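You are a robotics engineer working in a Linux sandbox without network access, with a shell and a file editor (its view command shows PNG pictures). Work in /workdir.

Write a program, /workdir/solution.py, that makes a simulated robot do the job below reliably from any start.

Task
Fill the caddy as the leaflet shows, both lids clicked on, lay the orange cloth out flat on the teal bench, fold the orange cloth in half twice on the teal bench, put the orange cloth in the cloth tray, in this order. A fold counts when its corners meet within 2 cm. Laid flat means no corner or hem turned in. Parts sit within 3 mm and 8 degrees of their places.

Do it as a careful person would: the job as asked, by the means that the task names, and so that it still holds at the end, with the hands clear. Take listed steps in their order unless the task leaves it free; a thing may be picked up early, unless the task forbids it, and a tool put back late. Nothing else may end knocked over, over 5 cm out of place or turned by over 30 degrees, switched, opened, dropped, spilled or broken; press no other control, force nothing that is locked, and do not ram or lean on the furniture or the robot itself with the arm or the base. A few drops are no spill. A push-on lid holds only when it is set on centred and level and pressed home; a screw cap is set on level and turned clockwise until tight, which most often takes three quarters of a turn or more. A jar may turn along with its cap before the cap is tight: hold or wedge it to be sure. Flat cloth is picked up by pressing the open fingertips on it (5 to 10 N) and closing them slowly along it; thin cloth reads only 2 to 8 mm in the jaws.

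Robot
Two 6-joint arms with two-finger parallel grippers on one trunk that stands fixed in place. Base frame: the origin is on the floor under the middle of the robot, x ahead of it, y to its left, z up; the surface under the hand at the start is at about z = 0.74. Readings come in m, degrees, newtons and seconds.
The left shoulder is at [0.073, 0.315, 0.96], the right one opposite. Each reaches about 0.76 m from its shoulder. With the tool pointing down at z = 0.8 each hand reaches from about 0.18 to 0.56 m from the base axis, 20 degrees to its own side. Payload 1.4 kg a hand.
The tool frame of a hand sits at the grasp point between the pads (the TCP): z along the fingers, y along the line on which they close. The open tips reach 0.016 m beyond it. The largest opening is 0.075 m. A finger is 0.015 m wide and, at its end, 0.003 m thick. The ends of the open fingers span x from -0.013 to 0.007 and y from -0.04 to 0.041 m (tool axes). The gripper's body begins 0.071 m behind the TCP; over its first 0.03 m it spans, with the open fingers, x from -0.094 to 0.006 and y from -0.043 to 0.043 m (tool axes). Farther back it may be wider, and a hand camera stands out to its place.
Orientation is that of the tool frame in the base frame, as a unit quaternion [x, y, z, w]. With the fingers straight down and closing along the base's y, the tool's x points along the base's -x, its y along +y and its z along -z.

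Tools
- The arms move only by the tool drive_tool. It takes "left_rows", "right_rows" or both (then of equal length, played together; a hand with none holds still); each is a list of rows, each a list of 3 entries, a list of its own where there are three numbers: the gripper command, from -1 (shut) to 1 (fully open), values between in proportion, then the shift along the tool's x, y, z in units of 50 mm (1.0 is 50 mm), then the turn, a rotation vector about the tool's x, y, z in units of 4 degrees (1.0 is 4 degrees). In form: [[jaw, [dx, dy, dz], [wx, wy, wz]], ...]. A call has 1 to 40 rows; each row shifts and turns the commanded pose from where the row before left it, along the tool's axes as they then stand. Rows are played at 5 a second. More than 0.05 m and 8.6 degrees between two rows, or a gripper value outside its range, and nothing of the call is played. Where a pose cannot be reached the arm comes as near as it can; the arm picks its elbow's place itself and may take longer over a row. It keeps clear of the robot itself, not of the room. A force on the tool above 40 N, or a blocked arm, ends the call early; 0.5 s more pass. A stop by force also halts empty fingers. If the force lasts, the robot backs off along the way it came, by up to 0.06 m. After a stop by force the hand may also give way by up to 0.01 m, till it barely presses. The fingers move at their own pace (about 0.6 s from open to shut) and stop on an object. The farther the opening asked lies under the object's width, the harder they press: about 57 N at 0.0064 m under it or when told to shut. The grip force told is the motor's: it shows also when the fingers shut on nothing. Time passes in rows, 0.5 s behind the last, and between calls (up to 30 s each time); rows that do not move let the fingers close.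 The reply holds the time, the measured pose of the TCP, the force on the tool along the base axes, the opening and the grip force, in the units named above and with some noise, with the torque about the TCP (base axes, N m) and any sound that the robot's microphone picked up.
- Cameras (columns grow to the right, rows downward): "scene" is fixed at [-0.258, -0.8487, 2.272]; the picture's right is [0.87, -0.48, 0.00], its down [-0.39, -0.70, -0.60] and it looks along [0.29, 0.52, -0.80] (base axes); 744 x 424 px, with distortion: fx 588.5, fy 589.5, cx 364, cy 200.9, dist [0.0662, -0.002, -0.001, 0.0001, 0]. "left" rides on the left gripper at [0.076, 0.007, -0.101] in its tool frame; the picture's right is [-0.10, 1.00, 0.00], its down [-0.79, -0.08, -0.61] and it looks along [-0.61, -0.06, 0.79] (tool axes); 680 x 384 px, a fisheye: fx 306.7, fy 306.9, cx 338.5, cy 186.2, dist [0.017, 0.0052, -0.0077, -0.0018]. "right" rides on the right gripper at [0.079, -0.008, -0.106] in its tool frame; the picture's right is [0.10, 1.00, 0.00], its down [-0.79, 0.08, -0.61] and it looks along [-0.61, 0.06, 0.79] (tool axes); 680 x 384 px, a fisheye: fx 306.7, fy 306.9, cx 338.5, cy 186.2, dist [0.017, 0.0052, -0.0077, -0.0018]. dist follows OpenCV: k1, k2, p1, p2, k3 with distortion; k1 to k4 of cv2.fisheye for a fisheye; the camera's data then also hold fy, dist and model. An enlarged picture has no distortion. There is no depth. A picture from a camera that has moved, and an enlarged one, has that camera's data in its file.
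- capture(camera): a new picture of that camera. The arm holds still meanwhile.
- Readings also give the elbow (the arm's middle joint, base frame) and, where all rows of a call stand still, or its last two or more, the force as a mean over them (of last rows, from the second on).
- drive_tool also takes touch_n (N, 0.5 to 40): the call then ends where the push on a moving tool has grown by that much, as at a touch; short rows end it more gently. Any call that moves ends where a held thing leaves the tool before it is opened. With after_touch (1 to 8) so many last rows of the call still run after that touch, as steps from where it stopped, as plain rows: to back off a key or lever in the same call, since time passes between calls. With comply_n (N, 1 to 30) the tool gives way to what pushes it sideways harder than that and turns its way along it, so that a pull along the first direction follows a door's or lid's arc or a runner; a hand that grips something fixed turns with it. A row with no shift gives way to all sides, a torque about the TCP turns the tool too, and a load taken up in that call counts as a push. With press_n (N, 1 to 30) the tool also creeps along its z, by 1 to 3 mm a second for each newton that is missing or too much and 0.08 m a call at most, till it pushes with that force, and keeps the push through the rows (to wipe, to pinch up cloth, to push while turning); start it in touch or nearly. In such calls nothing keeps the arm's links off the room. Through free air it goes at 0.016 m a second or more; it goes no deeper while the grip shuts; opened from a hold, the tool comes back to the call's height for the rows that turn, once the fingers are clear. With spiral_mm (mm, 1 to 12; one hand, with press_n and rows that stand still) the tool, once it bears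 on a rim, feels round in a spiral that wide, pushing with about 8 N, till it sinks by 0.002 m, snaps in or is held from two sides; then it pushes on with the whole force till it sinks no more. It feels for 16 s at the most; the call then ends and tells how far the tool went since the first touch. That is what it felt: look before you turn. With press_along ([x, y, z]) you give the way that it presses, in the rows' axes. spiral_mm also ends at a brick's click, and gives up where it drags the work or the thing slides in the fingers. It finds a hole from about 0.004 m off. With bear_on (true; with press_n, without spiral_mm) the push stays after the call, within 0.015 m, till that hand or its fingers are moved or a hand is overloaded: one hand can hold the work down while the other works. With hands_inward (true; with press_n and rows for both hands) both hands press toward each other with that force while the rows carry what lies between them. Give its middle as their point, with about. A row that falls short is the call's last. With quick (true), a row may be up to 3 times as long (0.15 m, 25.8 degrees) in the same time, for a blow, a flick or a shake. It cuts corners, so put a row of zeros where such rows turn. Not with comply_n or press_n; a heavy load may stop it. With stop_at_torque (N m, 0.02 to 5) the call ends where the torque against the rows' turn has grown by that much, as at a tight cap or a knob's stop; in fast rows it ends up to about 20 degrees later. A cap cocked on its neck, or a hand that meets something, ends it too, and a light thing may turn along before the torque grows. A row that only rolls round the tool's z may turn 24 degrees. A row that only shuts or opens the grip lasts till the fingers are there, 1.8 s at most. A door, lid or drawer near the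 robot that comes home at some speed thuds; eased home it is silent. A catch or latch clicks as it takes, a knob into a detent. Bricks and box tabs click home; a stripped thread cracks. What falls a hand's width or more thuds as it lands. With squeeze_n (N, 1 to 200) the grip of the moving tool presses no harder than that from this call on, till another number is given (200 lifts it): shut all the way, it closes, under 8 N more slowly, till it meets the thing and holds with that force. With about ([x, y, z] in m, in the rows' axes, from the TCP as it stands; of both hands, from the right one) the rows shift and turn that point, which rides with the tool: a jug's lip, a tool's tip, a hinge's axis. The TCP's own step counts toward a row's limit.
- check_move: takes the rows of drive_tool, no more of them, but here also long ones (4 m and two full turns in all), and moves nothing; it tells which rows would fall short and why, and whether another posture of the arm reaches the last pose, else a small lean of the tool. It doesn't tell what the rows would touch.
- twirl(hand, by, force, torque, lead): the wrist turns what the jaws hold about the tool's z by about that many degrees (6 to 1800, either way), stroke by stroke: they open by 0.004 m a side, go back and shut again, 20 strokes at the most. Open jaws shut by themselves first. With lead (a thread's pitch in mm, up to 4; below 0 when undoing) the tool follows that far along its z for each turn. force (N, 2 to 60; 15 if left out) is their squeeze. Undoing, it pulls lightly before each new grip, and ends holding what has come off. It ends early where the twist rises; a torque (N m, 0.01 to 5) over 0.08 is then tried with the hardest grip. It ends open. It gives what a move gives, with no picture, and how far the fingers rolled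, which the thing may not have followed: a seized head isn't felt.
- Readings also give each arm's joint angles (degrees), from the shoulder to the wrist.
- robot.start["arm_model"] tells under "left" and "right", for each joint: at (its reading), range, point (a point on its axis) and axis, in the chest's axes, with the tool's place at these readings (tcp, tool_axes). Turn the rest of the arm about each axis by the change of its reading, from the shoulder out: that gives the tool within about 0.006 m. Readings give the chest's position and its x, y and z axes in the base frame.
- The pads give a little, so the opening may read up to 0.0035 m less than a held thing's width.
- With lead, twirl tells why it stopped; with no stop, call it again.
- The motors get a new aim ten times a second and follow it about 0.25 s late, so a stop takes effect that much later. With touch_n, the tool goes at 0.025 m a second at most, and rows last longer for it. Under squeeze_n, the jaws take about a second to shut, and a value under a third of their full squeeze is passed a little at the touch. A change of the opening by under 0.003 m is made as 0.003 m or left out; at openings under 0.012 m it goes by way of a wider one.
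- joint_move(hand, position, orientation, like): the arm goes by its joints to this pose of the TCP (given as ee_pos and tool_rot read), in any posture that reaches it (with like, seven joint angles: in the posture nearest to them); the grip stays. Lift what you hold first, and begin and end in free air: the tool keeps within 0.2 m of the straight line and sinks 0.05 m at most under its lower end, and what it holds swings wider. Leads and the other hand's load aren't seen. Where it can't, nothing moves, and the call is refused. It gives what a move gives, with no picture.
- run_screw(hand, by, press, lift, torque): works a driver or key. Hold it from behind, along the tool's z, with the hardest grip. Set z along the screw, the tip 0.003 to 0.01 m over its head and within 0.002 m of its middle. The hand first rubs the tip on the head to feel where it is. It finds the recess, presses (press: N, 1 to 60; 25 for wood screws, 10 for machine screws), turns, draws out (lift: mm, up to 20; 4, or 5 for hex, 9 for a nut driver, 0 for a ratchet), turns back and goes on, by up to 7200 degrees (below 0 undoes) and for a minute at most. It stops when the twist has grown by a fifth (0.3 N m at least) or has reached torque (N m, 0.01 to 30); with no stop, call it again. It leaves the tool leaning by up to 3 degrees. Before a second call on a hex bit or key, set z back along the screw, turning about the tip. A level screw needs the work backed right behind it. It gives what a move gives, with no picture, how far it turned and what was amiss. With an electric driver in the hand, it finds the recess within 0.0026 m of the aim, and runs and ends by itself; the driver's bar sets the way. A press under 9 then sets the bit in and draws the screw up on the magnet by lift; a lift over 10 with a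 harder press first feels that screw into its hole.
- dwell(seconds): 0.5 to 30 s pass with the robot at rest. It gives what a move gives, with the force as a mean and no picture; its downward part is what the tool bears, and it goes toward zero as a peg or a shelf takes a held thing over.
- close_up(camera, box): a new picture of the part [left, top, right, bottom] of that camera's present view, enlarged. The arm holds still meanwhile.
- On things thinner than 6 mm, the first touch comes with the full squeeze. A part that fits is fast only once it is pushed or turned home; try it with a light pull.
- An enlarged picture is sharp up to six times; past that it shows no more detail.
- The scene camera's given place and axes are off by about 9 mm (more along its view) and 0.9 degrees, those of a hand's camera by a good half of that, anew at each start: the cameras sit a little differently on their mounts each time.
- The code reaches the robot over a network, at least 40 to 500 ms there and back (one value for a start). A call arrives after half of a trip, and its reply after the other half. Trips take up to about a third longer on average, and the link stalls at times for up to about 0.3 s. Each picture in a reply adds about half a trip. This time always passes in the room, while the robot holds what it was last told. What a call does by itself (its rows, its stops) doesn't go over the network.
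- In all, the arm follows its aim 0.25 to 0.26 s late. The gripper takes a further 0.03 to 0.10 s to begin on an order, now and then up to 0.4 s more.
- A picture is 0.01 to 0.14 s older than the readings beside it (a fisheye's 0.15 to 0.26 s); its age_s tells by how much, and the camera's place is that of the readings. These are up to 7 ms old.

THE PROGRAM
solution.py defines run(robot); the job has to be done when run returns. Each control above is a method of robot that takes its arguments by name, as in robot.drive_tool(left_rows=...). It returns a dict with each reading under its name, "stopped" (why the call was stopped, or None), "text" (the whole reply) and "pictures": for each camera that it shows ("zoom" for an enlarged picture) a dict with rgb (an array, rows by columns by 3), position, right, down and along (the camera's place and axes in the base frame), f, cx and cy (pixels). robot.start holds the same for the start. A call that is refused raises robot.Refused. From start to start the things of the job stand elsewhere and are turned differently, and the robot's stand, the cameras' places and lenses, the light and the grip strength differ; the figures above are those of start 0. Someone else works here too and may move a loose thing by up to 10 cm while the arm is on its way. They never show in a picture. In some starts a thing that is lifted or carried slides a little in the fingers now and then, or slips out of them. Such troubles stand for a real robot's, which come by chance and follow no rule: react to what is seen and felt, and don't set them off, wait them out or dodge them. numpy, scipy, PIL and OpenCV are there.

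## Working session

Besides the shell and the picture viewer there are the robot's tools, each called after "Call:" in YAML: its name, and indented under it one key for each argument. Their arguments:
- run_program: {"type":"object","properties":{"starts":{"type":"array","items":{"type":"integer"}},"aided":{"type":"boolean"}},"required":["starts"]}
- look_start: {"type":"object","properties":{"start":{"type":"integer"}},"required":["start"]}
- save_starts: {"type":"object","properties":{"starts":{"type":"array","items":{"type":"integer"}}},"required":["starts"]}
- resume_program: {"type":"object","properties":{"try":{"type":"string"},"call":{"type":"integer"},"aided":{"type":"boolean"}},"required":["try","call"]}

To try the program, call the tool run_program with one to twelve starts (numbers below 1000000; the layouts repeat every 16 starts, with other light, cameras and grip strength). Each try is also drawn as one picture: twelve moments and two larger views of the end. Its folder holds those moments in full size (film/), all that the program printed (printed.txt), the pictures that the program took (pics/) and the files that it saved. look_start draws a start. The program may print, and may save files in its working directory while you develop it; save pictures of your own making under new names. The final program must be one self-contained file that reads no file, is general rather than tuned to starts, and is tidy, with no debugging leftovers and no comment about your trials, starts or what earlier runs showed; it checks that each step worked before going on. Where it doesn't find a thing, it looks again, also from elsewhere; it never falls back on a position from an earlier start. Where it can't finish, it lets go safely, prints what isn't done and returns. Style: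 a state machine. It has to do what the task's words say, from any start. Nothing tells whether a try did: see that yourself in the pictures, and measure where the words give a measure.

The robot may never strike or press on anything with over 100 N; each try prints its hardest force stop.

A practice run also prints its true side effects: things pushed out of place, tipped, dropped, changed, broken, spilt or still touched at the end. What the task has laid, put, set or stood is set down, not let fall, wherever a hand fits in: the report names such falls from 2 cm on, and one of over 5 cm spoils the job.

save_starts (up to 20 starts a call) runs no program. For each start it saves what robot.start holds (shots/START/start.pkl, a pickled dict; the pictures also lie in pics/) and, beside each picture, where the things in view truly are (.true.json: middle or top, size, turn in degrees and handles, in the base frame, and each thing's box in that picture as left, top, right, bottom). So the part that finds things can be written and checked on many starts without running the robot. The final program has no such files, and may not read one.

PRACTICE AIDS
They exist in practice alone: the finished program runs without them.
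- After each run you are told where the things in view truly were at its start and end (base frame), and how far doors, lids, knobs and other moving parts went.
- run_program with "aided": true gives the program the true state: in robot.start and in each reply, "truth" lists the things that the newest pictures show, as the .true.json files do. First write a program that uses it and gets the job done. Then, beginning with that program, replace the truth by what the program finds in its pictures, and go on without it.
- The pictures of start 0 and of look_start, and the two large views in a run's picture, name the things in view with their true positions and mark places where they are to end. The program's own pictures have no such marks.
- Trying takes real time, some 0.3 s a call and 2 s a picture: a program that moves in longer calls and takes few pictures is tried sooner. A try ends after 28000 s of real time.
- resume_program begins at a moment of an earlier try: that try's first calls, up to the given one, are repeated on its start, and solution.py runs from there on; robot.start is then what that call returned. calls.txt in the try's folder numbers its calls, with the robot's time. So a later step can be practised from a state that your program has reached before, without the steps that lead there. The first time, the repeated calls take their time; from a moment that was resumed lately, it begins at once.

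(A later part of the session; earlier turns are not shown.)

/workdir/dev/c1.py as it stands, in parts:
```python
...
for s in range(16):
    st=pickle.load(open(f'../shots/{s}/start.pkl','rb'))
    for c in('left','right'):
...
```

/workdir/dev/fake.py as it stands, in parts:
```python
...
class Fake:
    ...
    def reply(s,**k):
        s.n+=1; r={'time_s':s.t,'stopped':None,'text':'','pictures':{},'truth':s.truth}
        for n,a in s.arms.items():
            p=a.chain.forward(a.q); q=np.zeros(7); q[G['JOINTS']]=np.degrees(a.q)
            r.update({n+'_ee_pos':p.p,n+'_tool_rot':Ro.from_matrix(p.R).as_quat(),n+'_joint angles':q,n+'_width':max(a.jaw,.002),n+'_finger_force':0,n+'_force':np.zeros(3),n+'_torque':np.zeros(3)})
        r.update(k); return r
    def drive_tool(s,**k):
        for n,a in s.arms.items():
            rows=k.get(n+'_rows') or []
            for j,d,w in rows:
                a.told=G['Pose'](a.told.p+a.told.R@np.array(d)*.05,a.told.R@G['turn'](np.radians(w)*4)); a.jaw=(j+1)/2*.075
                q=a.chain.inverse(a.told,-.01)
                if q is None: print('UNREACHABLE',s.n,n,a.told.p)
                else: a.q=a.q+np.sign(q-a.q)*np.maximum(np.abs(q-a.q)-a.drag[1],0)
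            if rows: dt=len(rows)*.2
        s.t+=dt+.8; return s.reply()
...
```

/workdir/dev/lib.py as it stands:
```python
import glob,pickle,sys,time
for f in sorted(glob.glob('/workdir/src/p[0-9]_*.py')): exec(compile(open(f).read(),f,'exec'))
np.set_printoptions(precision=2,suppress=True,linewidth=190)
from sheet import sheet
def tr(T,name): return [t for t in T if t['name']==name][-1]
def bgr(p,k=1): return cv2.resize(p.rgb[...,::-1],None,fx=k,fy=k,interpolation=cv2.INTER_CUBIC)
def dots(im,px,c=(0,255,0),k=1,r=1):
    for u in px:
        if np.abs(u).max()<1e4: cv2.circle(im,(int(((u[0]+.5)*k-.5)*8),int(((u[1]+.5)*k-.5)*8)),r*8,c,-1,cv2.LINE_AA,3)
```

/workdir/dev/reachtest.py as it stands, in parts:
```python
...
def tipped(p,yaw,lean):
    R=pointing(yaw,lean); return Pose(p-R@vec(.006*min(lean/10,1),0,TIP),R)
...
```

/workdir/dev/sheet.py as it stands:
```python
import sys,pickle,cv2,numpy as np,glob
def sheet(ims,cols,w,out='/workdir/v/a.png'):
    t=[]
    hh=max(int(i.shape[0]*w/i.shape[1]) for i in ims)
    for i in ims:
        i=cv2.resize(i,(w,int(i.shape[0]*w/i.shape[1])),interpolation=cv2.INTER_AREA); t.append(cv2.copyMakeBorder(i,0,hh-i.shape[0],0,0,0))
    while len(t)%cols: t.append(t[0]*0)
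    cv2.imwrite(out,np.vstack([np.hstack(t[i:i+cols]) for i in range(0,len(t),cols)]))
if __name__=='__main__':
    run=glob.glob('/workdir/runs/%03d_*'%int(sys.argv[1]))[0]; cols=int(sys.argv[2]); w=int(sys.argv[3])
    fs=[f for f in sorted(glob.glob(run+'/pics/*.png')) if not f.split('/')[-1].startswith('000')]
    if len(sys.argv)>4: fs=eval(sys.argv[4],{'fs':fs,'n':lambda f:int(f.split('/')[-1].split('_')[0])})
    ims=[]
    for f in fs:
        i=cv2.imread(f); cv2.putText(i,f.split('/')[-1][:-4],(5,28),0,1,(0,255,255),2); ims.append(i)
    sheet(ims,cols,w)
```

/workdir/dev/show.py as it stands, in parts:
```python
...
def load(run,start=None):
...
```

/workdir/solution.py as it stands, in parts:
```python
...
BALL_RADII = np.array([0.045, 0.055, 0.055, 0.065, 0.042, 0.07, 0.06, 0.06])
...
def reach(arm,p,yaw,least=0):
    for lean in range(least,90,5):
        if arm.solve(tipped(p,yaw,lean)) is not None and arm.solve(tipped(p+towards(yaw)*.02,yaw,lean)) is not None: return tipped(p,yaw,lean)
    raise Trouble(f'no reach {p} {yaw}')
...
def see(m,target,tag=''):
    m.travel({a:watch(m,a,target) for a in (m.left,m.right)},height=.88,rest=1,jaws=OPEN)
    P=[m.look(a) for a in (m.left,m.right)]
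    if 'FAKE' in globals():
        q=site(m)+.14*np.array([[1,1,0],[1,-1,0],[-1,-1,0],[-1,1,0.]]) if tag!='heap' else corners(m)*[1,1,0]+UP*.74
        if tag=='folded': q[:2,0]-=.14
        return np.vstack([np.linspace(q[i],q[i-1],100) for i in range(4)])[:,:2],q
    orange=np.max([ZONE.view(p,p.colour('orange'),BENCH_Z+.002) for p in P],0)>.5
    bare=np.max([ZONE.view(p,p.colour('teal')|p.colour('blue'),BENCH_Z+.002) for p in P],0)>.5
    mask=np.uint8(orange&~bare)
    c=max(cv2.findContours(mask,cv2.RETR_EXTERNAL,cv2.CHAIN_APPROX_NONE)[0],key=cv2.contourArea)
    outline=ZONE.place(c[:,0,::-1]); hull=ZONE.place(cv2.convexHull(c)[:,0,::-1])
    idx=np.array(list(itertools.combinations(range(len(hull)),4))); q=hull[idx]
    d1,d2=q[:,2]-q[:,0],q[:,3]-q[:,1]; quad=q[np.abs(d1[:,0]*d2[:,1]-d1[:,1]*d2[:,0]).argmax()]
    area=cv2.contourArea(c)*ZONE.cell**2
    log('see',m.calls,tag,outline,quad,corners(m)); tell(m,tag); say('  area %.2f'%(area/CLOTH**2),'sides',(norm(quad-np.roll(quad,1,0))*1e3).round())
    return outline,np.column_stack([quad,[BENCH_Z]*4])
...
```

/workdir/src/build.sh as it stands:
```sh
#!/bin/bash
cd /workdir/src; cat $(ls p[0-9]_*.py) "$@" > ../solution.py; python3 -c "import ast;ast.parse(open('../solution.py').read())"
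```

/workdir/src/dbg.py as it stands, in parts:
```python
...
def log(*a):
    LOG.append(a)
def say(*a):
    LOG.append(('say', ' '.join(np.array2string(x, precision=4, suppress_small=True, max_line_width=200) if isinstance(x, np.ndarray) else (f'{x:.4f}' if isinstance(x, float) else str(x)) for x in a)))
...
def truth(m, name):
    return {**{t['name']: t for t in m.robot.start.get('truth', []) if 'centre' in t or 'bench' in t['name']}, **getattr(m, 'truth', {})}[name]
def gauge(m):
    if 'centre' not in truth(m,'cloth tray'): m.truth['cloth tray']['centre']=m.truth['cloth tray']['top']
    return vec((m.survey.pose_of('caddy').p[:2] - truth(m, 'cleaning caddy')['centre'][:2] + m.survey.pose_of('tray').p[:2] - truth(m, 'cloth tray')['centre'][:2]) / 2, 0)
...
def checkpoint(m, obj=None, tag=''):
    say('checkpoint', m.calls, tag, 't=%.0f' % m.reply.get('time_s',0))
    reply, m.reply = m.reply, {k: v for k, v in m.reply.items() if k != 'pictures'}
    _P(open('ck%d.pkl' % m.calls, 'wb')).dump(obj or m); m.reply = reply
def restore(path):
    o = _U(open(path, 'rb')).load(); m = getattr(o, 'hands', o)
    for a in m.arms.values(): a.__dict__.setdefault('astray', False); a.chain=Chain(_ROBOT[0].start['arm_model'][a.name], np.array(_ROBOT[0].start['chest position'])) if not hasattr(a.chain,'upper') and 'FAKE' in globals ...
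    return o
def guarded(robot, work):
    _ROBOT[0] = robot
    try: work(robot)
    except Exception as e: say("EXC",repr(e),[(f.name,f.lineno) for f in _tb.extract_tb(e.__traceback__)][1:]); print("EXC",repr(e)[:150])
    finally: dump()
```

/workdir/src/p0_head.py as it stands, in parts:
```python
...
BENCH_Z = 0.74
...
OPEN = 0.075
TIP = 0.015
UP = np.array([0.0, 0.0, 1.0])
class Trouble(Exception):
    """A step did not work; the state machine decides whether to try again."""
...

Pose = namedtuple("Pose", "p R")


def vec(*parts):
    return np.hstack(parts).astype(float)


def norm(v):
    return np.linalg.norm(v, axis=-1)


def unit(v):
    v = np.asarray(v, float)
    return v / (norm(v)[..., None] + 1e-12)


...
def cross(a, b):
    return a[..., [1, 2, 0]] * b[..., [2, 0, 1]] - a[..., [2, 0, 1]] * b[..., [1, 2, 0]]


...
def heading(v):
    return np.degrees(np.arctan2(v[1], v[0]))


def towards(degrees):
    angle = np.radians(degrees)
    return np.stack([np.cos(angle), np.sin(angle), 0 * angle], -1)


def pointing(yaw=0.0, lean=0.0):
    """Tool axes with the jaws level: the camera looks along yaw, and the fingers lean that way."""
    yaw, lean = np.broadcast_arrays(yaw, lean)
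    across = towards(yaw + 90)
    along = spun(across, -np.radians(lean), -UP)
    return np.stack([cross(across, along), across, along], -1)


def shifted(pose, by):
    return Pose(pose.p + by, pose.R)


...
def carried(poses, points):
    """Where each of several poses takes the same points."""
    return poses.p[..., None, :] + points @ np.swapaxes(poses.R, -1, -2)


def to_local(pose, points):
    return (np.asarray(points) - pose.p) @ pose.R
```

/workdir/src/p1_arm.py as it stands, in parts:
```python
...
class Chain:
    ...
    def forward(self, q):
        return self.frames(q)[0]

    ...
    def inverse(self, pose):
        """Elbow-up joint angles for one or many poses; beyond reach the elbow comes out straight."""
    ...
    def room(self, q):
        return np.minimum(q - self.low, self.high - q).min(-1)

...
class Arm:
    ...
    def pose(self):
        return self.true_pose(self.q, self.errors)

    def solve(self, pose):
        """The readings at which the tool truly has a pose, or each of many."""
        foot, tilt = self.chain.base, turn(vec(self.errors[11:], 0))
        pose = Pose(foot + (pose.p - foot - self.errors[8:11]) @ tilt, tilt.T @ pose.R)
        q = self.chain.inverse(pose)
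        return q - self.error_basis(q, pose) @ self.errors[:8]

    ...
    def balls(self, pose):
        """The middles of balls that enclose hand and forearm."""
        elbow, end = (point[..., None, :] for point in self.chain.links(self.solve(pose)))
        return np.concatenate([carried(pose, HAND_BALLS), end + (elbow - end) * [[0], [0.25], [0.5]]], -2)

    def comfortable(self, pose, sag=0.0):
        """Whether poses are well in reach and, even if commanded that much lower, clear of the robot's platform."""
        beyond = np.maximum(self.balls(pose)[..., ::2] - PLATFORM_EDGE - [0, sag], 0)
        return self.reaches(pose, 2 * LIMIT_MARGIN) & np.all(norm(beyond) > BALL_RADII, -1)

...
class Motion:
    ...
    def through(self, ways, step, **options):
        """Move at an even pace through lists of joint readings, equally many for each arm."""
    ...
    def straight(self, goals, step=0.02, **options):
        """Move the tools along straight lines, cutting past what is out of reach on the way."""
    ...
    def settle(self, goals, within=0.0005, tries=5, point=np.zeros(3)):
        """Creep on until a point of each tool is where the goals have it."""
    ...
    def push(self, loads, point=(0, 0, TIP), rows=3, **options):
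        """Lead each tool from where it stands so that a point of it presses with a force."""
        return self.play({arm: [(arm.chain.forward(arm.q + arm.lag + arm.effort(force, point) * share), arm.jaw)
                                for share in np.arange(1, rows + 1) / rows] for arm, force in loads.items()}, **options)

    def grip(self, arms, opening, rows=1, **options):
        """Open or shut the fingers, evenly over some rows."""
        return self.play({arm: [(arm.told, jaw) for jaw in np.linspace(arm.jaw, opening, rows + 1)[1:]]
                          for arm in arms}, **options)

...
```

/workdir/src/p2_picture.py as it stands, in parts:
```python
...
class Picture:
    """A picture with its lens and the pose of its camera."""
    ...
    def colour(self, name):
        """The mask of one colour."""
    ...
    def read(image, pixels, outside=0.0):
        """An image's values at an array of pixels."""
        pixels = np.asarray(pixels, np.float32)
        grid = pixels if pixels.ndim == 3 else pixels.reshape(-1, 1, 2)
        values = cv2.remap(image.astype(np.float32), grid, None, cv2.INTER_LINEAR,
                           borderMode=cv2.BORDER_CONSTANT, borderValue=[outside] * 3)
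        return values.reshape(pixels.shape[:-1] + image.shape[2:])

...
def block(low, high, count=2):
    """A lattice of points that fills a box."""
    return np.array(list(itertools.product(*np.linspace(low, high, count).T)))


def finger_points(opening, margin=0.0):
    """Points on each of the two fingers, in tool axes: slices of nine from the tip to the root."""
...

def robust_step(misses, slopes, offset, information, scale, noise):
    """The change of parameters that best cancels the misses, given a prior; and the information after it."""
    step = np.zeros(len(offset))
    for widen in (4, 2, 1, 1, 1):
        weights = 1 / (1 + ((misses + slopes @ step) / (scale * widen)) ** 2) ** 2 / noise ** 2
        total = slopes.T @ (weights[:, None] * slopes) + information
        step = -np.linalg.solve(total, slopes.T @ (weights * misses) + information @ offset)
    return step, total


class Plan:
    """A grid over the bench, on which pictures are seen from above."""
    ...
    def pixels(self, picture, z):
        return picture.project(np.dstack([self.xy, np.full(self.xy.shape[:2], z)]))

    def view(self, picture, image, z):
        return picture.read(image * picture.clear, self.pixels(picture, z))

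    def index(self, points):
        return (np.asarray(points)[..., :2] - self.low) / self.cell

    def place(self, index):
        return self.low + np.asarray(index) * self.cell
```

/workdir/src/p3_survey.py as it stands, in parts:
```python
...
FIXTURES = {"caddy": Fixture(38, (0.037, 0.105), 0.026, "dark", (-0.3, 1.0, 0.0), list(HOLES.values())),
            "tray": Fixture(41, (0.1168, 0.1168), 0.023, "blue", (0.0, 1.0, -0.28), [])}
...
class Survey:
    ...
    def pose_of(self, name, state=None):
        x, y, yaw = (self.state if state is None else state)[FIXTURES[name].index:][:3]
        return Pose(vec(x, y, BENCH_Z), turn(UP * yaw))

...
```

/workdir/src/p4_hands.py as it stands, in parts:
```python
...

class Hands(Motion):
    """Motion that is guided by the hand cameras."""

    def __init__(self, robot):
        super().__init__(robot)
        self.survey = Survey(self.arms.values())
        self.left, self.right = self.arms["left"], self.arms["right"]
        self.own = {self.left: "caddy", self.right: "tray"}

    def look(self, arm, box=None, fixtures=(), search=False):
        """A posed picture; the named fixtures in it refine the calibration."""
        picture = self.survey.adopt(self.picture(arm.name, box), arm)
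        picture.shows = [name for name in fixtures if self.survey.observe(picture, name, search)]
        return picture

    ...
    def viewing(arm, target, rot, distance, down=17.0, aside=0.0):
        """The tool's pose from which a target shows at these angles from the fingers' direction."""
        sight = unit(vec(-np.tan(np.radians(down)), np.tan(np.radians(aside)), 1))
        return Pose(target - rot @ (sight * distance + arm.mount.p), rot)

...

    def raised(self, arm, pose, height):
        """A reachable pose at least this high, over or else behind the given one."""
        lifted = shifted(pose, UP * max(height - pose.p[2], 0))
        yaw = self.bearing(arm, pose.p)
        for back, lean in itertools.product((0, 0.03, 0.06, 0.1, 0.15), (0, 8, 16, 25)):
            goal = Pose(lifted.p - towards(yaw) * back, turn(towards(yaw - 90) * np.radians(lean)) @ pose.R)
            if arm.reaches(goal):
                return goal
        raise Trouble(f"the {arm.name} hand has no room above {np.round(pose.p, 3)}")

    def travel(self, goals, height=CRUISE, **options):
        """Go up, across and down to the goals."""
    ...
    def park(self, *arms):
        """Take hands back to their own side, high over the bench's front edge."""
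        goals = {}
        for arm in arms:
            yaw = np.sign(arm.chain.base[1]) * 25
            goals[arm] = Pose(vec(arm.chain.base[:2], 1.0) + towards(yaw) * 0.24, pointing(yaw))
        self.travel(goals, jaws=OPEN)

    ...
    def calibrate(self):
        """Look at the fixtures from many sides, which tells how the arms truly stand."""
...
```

```bash
cd /workdir/src; python3 - <<'E'
s=open('p0_head.py').read()
s=s.replace('''Pose = namedtuple("Pose", "p R")
''','''Pose = namedtuple("Pose", "p R")
Stance = namedtuple("Stance", "tip yaw lean")
''')
s=s.replace('''def shifted(pose, by):''','''def tipped(tip, yaw, lean):
    """The tool's pose with the lowest edge of its fingertips at a point."""
    rot, edge = pointing(yaw, lean), 0.006 * np.clip(np.asarray(lean) / 10, 0, 1)
    return Pose(tip - rot[..., 2] * TIP - rot[..., 0] * edge[..., None], rot)


def stance_of(pose):
    yaw = heading(cross(pose.R[:, 1], UP))
    lean = np.degrees(np.arctan2(pose.R[:, 2] @ towards(yaw), -pose.R[2, 2]))
    return Stance(pose.p - tipped(0, yaw, lean).p, yaw, lean)


def picked(poses, which):
    return Pose(poses.p[which], poses.R[which])


def shifted(pose, by):''')
open('p0_head.py','w').write(s)

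s=open('p2_picture.py').read()
s=s.replace('''def robust_step(''','''def hand_points(opening):
    """Points on the fingers, and points on the gripper's body and camera, in tool axes."""
    fingers = np.vstack([np.vstack([points, (points[:-9] + points[9:]) / 2]) for points in finger_points(opening)])
    body = block([-0.094, -0.055, -0.13], [0.006, 0.055, -0.071], 5)
    shell = (np.abs(body - body.mean(0)) > np.ptp(body, axis=0) * 0.49).any(1)
    return fingers, np.vstack([body[shell], block([0.05, -0.025, -0.135], [0.098, 0.025, -0.097], 3)])


def robust_step(''')
open('p2_picture.py','w').write(s)

s=open('p4_hands.py').read()
s=s.replace('''

class Hands(Motion):''','''YAW_STEPS, LEAN_STEPS = (grid.ravel() for grid in np.meshgrid(np.arange(-120.0, 121, 6), np.arange(-60.0, 81, 4)))
Post = namedtuple("Post", "foot radius height")


class Hands(Motion):''')
s=s.replace('''        self.own = {self.left: "caddy", self.right: "tray"}
''','''        self.own = {self.left: "caddy", self.right: "tray"}
        self.posts = {}
''')
s=s.replace('''    def raised(self, arm, pose, height):''','''    def gaps(self, points, ignore=()):
        """How far points are from the caddy, the leaflet and walls beyond it, the tray's rim and the standing parts."""
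        x, y, z = np.moveaxis(to_local(self.survey.pose_of("caddy"), points), -1, 0)
        caddy, tray = FIXTURES["caddy"], FIXTURES["tray"]
        across = np.abs(to_local(self.survey.pose_of("tray"), points)[..., :2]).max(-1)
        gaps = {"caddy": np.maximum.reduce([np.abs(x) - caddy.half[0], np.abs(y) - caddy.half[1], z - caddy.height]),
                "leaflet": np.maximum.reduce([0.05 + 0.6 * z - 0.8 * x, -0.2 - y, z - 0.26]),
                "walls": np.minimum(0.29 - x, 0.37 - y),
                "tray": np.maximum(np.abs(across - tray.half[0] + 0.003) - 0.003, z - tray.height)}
        for name, (foot, radius, height) in self.posts.items():
            gaps[name] = np.maximum(norm(points[..., :2] - foot[:2]) - radius, points[..., 2] - foot[2] - height)
        return np.minimum.reduce([gap for name, gap in gaps.items() if name not in ignore])

    def clearance(self, arm, poses, opening, ignore=()):
        """How far a hand keeps from all things at each of several poses; only the fingers may touch the bench."""
        fingers, body = (carried(poses, points) for points in hand_points(opening))
        forearm = self.gaps(arm.balls(poses)[..., 5:, :]) - BALL_RADII[5:]
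        return np.concatenate([self.gaps(fingers, ignore), self.gaps(body), body[..., 2] - BENCH_Z, forearm], -1).min(-1)

    def stances(self, wishes, opening, sag=0.0):
        """The stances nearest to the wished ones that are in reach and clear of all things and of each other."""
        options = []
        for arm, (tip, yaw, lean) in wishes.items():
            yaws, leans = yaw + YAW_STEPS, lean + LEAN_STEPS
            poses, costs = tipped(tip, yaws, leans), np.hypot(YAW_STEPS, 1.3 * LEAN_STEPS) + 30 * (leans < -0.5)
            good = np.flatnonzero(arm.comfortable(poses, sag) & (leans > -15))
            good = good[self.clearance(arm, picked(poses, good), opening) > 0.006]
            if not len(good):
                raise Trouble(f"the {arm.name} hand finds no room at {np.round(tip, 3)}")
            options.append((costs[good] ** 2, yaws[good], leans[good], arm.balls(picked(poses, good))))
        choice = self._apart(*options) if len(options) > 1 else [options[0][0].argmin()]
        return {arm: Stance(wishes[arm].tip, yaws[i], leans[i])
                for arm, (_, yaws, leans, _), i in zip(wishes, options, choice)}

    @staticmethod
    def _apart(first, second):
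        """The cheapest pair of two arms' options in which they keep clear of each other."""
        order = np.argsort(first[0][:, None] + second[0], axis=None)
        for start in range(0, min(len(order), 100000), 2000):
            i, j = np.divmod(order[start:start + 2000], len(second[0]))
            gaps = norm(first[3][i, :, None] - second[3][j, None]) - BALL_RADII - BALL_RADII[:, None]
            clear = np.flatnonzero(gaps.min((1, 2)) > 0.015)
            if len(clear):
                return i[clear[0]], j[clear[0]]
        raise Trouble("the hands would meet")

    def sweep(self, ways, step=0.015, **options):
        """Take the fingertips through lists of wished stances, equally many for each arm."""
        knots = {arm: np.array([vec(*stance) for stance in (stance_of(arm.pose), *way)]) for arm, way in ways.items()}
        lengths = np.max([norm(np.diff(way, axis=0) * [1, 1, 1, 0.002, 0.002]) for way in knots.values()], 0)
        paths, last = {arm: [] for arm in ways}, {arm: way[0] for arm, way in knots.items()}
        for i, length in enumerate(lengths):
            for part in np.linspace(0, 1, int(length / 0.04) + 2)[1:]:
                wishes = {arm: way[i] + (way[i + 1] - way[i]) * part for arm, way in knots.items()}
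                stay = 0.0 if (i, part) == (len(lengths) - 1, 1) else 0.3
                wishes = {arm: Stance(wish[:3], *(wish + (last[arm] - wish) * stay)[3:]) for arm, wish in wishes.items()}
                for arm, stance in self.stances(wishes, max(arm.jaw for arm in ways)).items():
                    last[arm] = vec(*stance)
                    paths[arm].append(arm.solve(tipped(*stance)))
        return self.through(paths, step, **options)

    def raised(self, arm, pose, height):''')
open('p4_hands.py','w').write(s)
E
cat > x0.py <<'E'
def run(robot): guarded(robot, work)
def corners(m): return np.array(truth(m,'orange cloth')['own_corners'])+gauge(m)
def mm(a): return str((np.asarray(a)*1e3).round().astype(int).tolist())
def tell(m,tag):
    t=truth(m,'orange cloth'); say(tag,m.calls,'open',t['lies_open'],'top',t['top_z'],mm(corners(m)))
def _js(s):
    import json; return json.load(open(f'/workdir/shots/{s}/pics/000_scene.true.json'))['things']
def layout(robot):
    if 'FAKE' in globals(): return FAKE
    c=np.array([t for t in robot.start['truth'] if t['name']=='cloth tray' and 'centre' in t][0]['centre']+[t for t in robot.start['truth'] if t['name']=='orange cloth'][0]['centre'])
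    k=int(np.argmin([np.abs(np.array([t for t in _js(s) if t['name']=='cloth tray' and 'centre' in t][0]['centre']+[t for t in _js(s) if t['name']=='orange cloth'][0]['centre'])-c).sum() for s in range(16)]))
    base=_pk.load(open(f'/workdir/shots/{k}/start.pkl','rb'))['pictures']['scene']
    return k+16*int(abs(base['f']-robot.start['pictures']['scene']['f'])>1e-3)
def begin(robot):
    """fresh: calibrate; resumed: the checkpoint whose hands stand as now"""
    import glob
    if 'FAKE' in globals():
        m=restore(glob.glob('/workdir/runs/018_start%d/ck*.pkl'%(FAKE%16))[0]); m.posts={}; m.variant=FAKE; m.stage=0; return m
    if robot.start['time_s']>1:
        for f in sorted(glob.glob('/workdir/runs/0[2-9][2-9]_*/ck*.pkl')+glob.glob('/workdir/runs/0[3-9][01]_*/ck*.pkl')):
            o=restore(f); m=getattr(o,'hands',o)
            if abs(m.reply['time_s']-robot.start['time_s'])<1 and all(norm(a.chain.forward(a.q).p-robot.start[a.name+'_ee_pos'])<.001 for a in m.arms.values()): return o
        raise Trouble('no checkpoint')
    m=Hands(robot); m.variant=layout(robot); m.stage=0; m.calibrate()
    m.truth={**{t['name']:t for t in robot.start['truth'] if 'centre' in t},**m.truth}; checkpoint(m); return m
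E
cat > x3.py <<'E'
CLOTH=.30
ZONE=Plan((0.14,-0.6),(0.8,0.5),0.002)
AHEAD,SIDEWAYS=vec(1,0,0),vec(0,1,0)
def site(m):
    return vec(.43,m.survey.pose_of('tray').p[1]+.30,BENCH_Z)
def at(arm): return stance_of(arm.pose)
def go(m,ways,step=.015,**o):
    if not m.sweep({a:[Stance(*w) for w in way] for a,way in ways.items()},step,**o): say('sweep cut',m.calls,m.reply['stopped'],re.findall(r'out of reach.*',m.reply['text']))
def pinch(m,pts,opening=.05,force=6,rows=10):
    st=m.stances({a:Stance(vec(p[:2],BENCH_Z+.001),yaw,0) for a,(p,yaw) in pts.items()},opening,.03)
    goals={a:tipped(*s) for a,s in st.items()}
    over=m.stances({a:s._replace(tip=s.tip+UP*.08) for a,s in st.items()},opening)
    m.travel({a:tipped(*s) for a,s in over.items()},height=.84,jaws=opening)
    m.straight({a:shifted(g,UP*.012) for a,g in goals.items()},.012,rest=1); m.settle({a:shifted(g,UP*.012) for a,g in goals.items()},.0015,2)
    m.straight(goals,.004)
    m.push({a:-UP*force for a in goals}); before={a:at(a).tip for a in goals}
    if not m.grip(goals,0,rows): say('cut',m.reply['stopped'])
    m.grip(goals,0,2)
    for a,g in goals.items(): say(' pinch',a.name,m.calls,'%.0f %.0f'%st[a][1:],'w %.1f'%(a.width*1e3),'at',mm(st[a].tip[:2]),'miss',mm(before[a]-st[a].tip),mm(at(a).tip-st[a].tip))
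    return st
def watch(m,arm,target):
    s=np.sign(arm.chain.base[1])
    for lean,dist,yaw in itertools.product((5,10,15,20,25,30,40),(.44,.40),(-s*55,-s*70,-s*40)):
        g=m.viewing(arm,target,pointing(yaw,lean),dist,down=24)
        if arm.comfortable(g) and np.all((arm.balls(g)[:,1]-target[1])*s>BALL_RADII): return g
    raise Trouble('no view')
def see(m,target,tag='',arms=None):
    arms=arms or (m.left,m.right)
    m.travel({a:watch(m,a,target) for a in arms},height=.88,rest=1,jaws=OPEN)
    P=[m.look(a) for a in arms]
    if 'FAKE' in globals():
        q=corners(m)*[1,1,0]+UP*.74 if tag=='heap' else m.model
        return np.vstack([np.linspace(q[i],q[i-1],100) for i in range(4)])[:,:2],q
    orange=np.max([ZONE.view(p,p.colour('orange'),BENCH_Z+.002) for p in P],0)>.5
    bare=np.max([ZONE.view(p,p.colour('teal')|p.colour('blue'),BENCH_Z+.002) for p in P],0)>.5
    mask=np.uint8(orange&~bare)
    c=max(cv2.findContours(mask,cv2.RETR_EXTERNAL,cv2.CHAIN_APPROX_NONE)[0],key=cv2.contourArea)
    outline=ZONE.place(c[:,0,::-1]); hull=ZONE.place(cv2.convexHull(c)[:,0,::-1])
    idx=np.array(list(itertools.combinations(range(len(hull)),4))); q=hull[idx]
    d1,d2=q[:,2]-q[:,0],q[:,3]-q[:,1]; quad=q[np.abs(d1[:,0]*d2[:,1]-d1[:,1]*d2[:,0]).argmax()]
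    area=cv2.contourArea(c)*ZONE.cell**2
    log('see',m.calls,tag,outline,quad,corners(m)); tell(m,tag); say('  area %.2f'%(area/CLOTH**2),'sides',mm(norm(quad-np.roll(quad,1,0))))
    return outline,np.column_stack([quad,[BENCH_Z]*4])
def ordered(quad):
    """near-left, near-right, far-right, far-left"""
    d=quad-quad.mean(0); q=quad[np.argsort(np.arctan2(d[:,1],d[:,0]))]
    return np.roll(q,-np.argmin((q+np.roll(q,-1,0))[:,0]),0)
def inward(outline,c,r=.04):
    near=outline[norm(outline-c[:2])<r]; return unit(vec(near.mean(0)-c[:2],0))
def release(m,arms,press=0,opening=.045):
    if press:
        m.push({a:-UP*press for a in arms}); m.grip(arms,opening,6)
    else: m.grip(arms,opening,3)
    m.grip(arms,opening,1)
    go(m,{a:[(at(a).tip+UP*.07,*at(a)[1:])] for a in arms},rest=1)
    for a in arms: m.look(a)
def spread(m,outline,quad,k,press):
    L,R=m.left,m.right; s=site(m); q=ordered(quad); pts=(q[k],q[(k+1)%4]) if k!=2 else (q[3],q[2]); side=1 if k==2 else -1
    spin=(90-heading(pts[0]-pts[1])+180)%360-180
    st=pinch(m,{a:(c+inward(outline,c)*.018,y-spin/2) for a,c,y in zip((L,R),pts,(-45,45))})
    yaws=[np.clip(st[a].yaw+spin,-100,100) for a in (L,R)]
    ta,tb=at(L).tip,at(R).tip; half=norm(ta-tb)/2; mid=(ta+tb)/2; way=heading(ta-tb); spin=(90-way+180)%360-180
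    def both(*ws,way=90,ys=(-30,30)): return {a:[(p+towards(way)*h*k,y,0) for p,h in ws] for a,k,y in zip((L,R),(1,-1),ys)}
    def join(*ws): return {a:sum((w[a] for w in ws),[]) for a in (L,R)}
    top=vec(s[:2],1.06); y0=[st[a].yaw for a in (L,R)]
    go(m,join(both((mid+UP*.05,half),(vec((mid+s)[:2]/2,.98),half),way=way,ys=y0),*[both((top,half),way=way+spin*f,ys=np.array(y0)*(1-f)+np.array([-30,30])*f) for f in (.33,.67,1)]),.02); rec=[]
    full=CLOTH/2-.012
    while half<full:
        half=min(half+.012,full); go(m,both((top,half)),.02,rest=1); got=norm(at(L).tip-at(R).tip)/2
        rec.append('%.0f/%.0f %.0f %.0f'%(half*1e3,got*1e3,L.force[1],R.force[1]))
        if half-got>.005: break
    half=norm(at(L).tip-at(R).tip)/2-.003; say('  half',rec)
    X=AHEAD*side; run=.21 if side<0 else .16
    go(m,join(both((vec(s[:2],1.05)-X*run,half),(vec(s[:2],1.025)-X*run,half)),both((vec(s[:2],.775)+X*.105,half),(vec(s[:2],.747)+X*.137,half),ys=yaws)),.015,rest=1)
    say('  laid',L.width,R.width,mm([at(a).tip for a in (L,R)]),'yaw',[round(at(a).yaw) for a in (L,R)],np.round(yaws)); release(m,(L,R),press)
    m.model=s+.15*np.array([[1,1,0],[1,-1,0],[-1,-1,0],[-1,1,0.]])
def true_side(m,quad):
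    q=ordered(quad); c=corners(m); d=norm(q[:,None,:2]-c[None,:,:2]); who,miss=d.argmin(1),d.min(1)
    cost=[miss[k]+miss[(k+1)%4]+(0 if (who[k]-who[(k+1)%4])%2 else 1)+.2*(CLOTH-norm(q[k]-q[(k+1)%4]))+(.012 if k==0 else 0) for k in range(4)]
    say('  side',int(np.argmin(cost)),mm(miss)); return int(np.argmin(cost))
def arc(t,e,y,h): return [((t+e)/2+(t-e)/2*np.cos(a)+UP*(h*np.sin(a)+.012*a/np.pi),y,0) for a in np.linspace(0,np.pi,9)[1:]]
def fold_over(m,starts,ends,yaws,inside,opening):
    """corners onto corners"""
    L,R=m.left,m.right; v=unit(starts[0]-starts[1]); u=unit(ends[0]-starts[0]); k=inside/2**.5
    st=pinch(m,{a:(c+(u-v*s)*k,y) for a,c,y,s in zip((L,R),starts,yaws,(1,-1))},opening)
    ways={a:arc(at(a).tip,e-v*s*k,st[a].yaw,.11) for a,e,s in zip((L,R),ends,(1,-1))}
    go(m,ways,.012,rest=1); say('  ends',mm([at(a).tip for a in (L,R)]),'aim',mm(ends)); release(m,(L,R))
def fold_hung(m,mids,yaws,way,inside,opening,shift):
    """lift by the middle line, lay down along way"""
    L,R=m.left,m.right; v=unit(mids[0]-mids[1])
    st=pinch(m,{a:(c-v*s*inside,y) for a,c,y,s in zip((L,R),mids,yaws,(1,-1))},opening)
    steps=[UP*.05,UP*.175,UP*.175+way*(shift-.19),UP*.145+way*(shift-.19),UP*.035+way*(shift-.03),UP*.012+way*shift]
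    go(m,{a:[(st[a].tip+d,st[a].yaw,0) for d in steps] for a in (L,R)},.012,rest=1); say('  ends',mm([at(a).tip for a in (L,R)]),L.width,R.width); release(m,(L,R))
def carry(m,quad,style):
    R=m.right; q=ordered(quad); mid=q.mean(0); tray=m.survey.pose_of('tray').p+UP*.004
    K=q[np.argmin(norm(q-corners(m).mean(0)))]; m.park(m.left)
    if style=='centre': p,way,length=mid,AHEAD,0; yaw=0
    elif style=='K': way=unit(K-mid); p=K-way*.035; length=.18; yaw=(heading(way)+90)%180-90
    else: way=m.crease*(1 if style=='crease' else -1); p=mid+way*.055; length=.13; yaw=(heading(way)+90+60)%180-60
    st=pinch(m,{R:(p,yaw)},.06)[R]; end=tray+(p-mid); h=max(length,.1)
    go(m,{R:[(w,st.yaw,0) for w in (p+UP*.05,p+UP*(h+.06),end-way*length+UP*(h+.06),end-way*length+UP*h,end+UP*.015)]},.015,rest=1)
    say('  ends',mm(at(R).tip),R.width); release(m,(R,)); m.model=tray+(q-mid); see(m,tray,'tray',(R,))
PLANS={0:(0,'hungx','crease'),2:(2,'hungx','K'),4:(0,'hungy','free'),8:(2,'hungy','centre'),12:(0,'near','K'),15:(2,'far','crease'),
       16:(2,'hungx','free'),18:(0,'hungx','centre'),20:(2,'hungy','crease'),24:(0,'near0','free'),28:(2,'far0','K'),31:(0,'hungy','K')}
def meet(m,tag):
    c=corners(m); d=norm(c[:,None]-c[None]); say(tag,'gaps',mm(sorted(d[np.triu_indices(4,1)])))
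def work(robot):
    m=begin(robot); press,style,how=PLANS[m.variant]; say(m.variant,press,style,how); s=site(m)
    o,q=see(m,s,'heap'); spread(m,o,q,0,press)
    for n in range(3):
        o,q=see(m,s,'r%d'%n); checkpoint(m)
        if truth(m,'orange cloth')['lies_open']>=.965 and n or n==2: break
        spread(m,o,q,true_side(m,q) if 'FAKE' not in globals() else (3,2)[n],press)
    if truth(m,'orange cloth')['lies_open']<.88 and 'FAKE' not in globals(): return
    a,b,c,d=ordered(q); Y=SIDEWAYS; X=AHEAD
    def rect(p,hx,hy): m.model=p+np.array([[1,1,0],[1,-1,0],[-1,-1,0],[-1,1,0.]])*[hx,hy,0]
    if style=='hungx': fold_hung(m,((c+d)/2,(a+b)/2) if s[1]>0 else ((a+b)/2,(c+d)/2),(0,0),-Y,.015,.05,.075); rect(s,.15,.075)
    elif style=='hungy': fold_hung(m,((a+d)/2,(b+c)/2),(-90,90),-X,.015,.05,.11); rect(s-X*.035,.075,.15)
    elif style[:4]=='near': fold_over(m,(a,b),(d,c),(0,0) if '0' in style else (-45,45),.015,.04); rect(s+X*.075,.075,.15)
    else: fold_over(m,(d,c),(a,b),(0,0) if '0' in style else (-45,45),.015,.04); rect(s-X*.075,.075,.15)
    o,q=see(m,s,'fold1'); meet(m,'fold1'); checkpoint(m); a,b,c,d=ordered(q); mid=q.mean(0)
    if style=='hungx': fold_hung(m,((a+d)/2,(b+c)/2),(-90,90),-X,.015,.05,.11); m.crease=-X; rect(s-X*.035,.075,.075)
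    elif style=='hungy': fold_hung(m,((a+b)/2,(c+d)/2),(-30,30),-Y,.015,.05,.075); m.crease=-Y; rect(mid,.075,.075)
    else: fold_over(m,(a,d),(b,c),(-90,90),.02,.05); m.crease=Y; rect(mid-Y*.075,.075,.075)
    o,q=see(m,s,'fold2'); meet(m,'fold2'); checkpoint(m)
    carry(m,q,how); meet(m,'tray')
E
cd ../dev; python3 - <<'E'
s=open('fake.py').read()
s=s.replace("""q=a.chain.inverse(a.told,-.01)
                if q is None:""","""q=a.chain.inverse(a.told)
                if a.chain.room(q)<-.01:""")
open('fake.py','w').write(s)
s=open('../src/dbg.py').read()
s=s.replace("if not hasattr(a.chain,'upper') and 'FAKE' in globals()","if 'FAKE' in globals()")
open('../src/dbg.py','w').write(s)
E
../src/build.sh dbg.py x0.py x3.py; for k in 0 2 4 8 12 15; do ls ../runs/018_start$k/ck*; done; n=$(ls ../runs/018_start0/ck* | grep -o 'ck[0-9]*' | tr -d ck); time K=0 python3 fake.py 018_start0 $n v
```

```text
../runs/018_start0/ck30.pkl
../runs/018_start2/ck34.pkl
../runs/018_start4/ck30.pkl
../runs/018_start8/ck34.pkl
../runs/018_start12/ck32.pkl
../runs/018_start15/ck29.pkl
EXC Trouble('the left hand finds no room at [0.567 0.14  0.741]')
calls 30 t 67
0 0 hungx crease
 pinch left 42 -60 40 w 2.0 at [279, 21] miss [-15, 20, -19] [-15, 20, -19]
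 pinch right 42 0 0 w 2.0 at [293, -99] miss [1, -2, -8] [1, -2, -8]
  half ['85/83 0 0', '97/94 0 0', '109/109 0 0', '121/121 0 0', '133/133 0 0', '138/138 0 0']
  laid 0.0020 0.0020 [[298, 134, 747], [294, -134, 748]] yaw [-66, -6] [-66.  -6.]
checkpoint 60  t=67
EXC Trouble('the left hand finds no room at [0.567 0.14  0.741]') [('work', 1246), ('spread', 1193), ('pinch', 1143), ('stances', 940)]

real	0m4.242s
user	0m4.093s
sys	0m0.118s
```

```bash
cd /workdir/dev; cat > lf.py <<'E'
from lib import *
import json
ims=[]
for s in range(16):
    st=pickle.load(open(f'../shots/{s}/start.pkl','rb')); T=json.load(open(f'../shots/{s}/pics/000_scene.true.json'))['things']
    d=st['pictures']['scene']; p=Picture(d); tray=np.array([t for t in T if t['name']=='cloth tray' and 'centre' in t][0]['centre'])
    c=tray+[.1,.66,0]
    pl=Plan(c[:2]+[-.35,-.6],c[:2]+[.3,.4],.003); px=pl.pixels(p,.74); u=(px-p.centre)/p.focal; r2=(u**2).sum(-1,keepdims=True); px=u*(1+d['dist'][0]*r2)*p.focal+p.centre
    im=np.uint8(p.read(p.rgb,px))[...,::-1].copy()
    for x,y in ((0,0),(.06,-.2),(.06,.33)):
        i=pl.index(c[:2]+[x,y]); cv2.drawMarker(im,(int(i[1]),int(i[0])),(0,0,255),0,8)
    im=im[::-1,::-1].copy(); cv2.putText(im,str(s),(3,20),0,.7,(0,255,255),2); ims.append(im[:215,:330])
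sheet(ims,4,330)
E
python3 lf.py
```

```text
Traceback (most recent call last):
  File "/workdir/dev/lf.py", line 6, in <module>
    d=st['pictures']['scene']; p=Picture(d); tray=np.array([t for t in T if t['name']=='cloth tray' and 'centre' in t][0]['centre'])
                                                           ~~~~~~~~~~~~~~~~~~~~~~~~~~~~~~~~~~~~~~~~~~~~~~~~~~~~~~~~~~~^^^
IndexError: list index out of range
```

View /workdir/v/a.png

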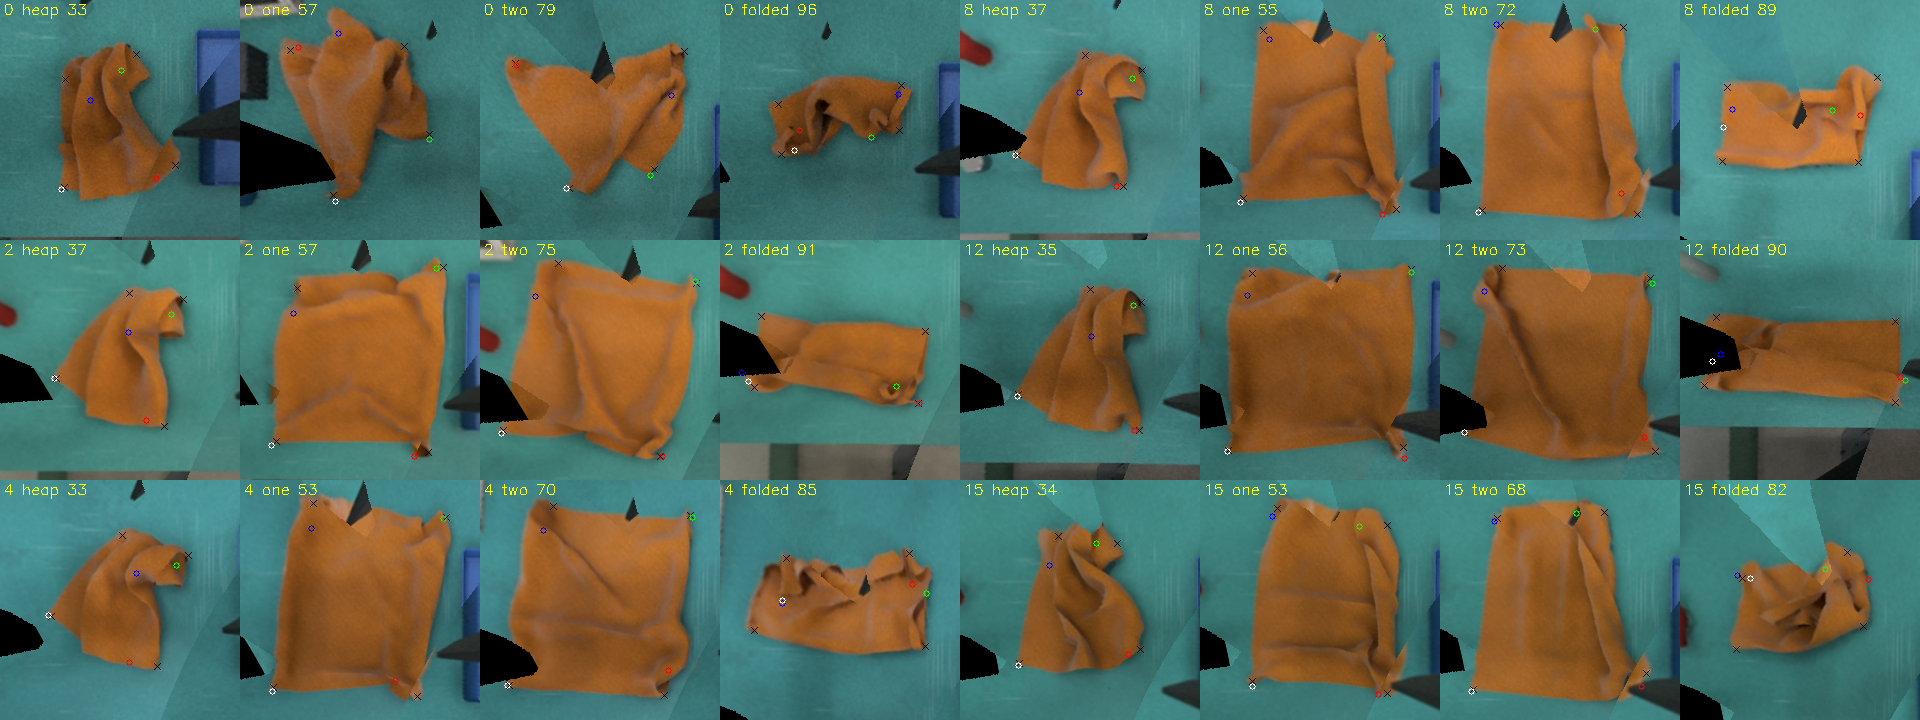

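```bash
cd /workdir/dev; python3 - <<'E'
s=open('lf.py').read()
s=s.replace("tray=np.array([t for t in T if t['name']=='cloth tray' and 'centre' in t][0]['centre'])","b=np.array([t for t in T if t['name']=='teal bench'][0]['top'])").replace("c=tray+[.1,.66,0]","c=b+[-.005,.26,0]")
open('lf.py','w').write(s)
E
python3 lf.py
```

```text
(no output)
```

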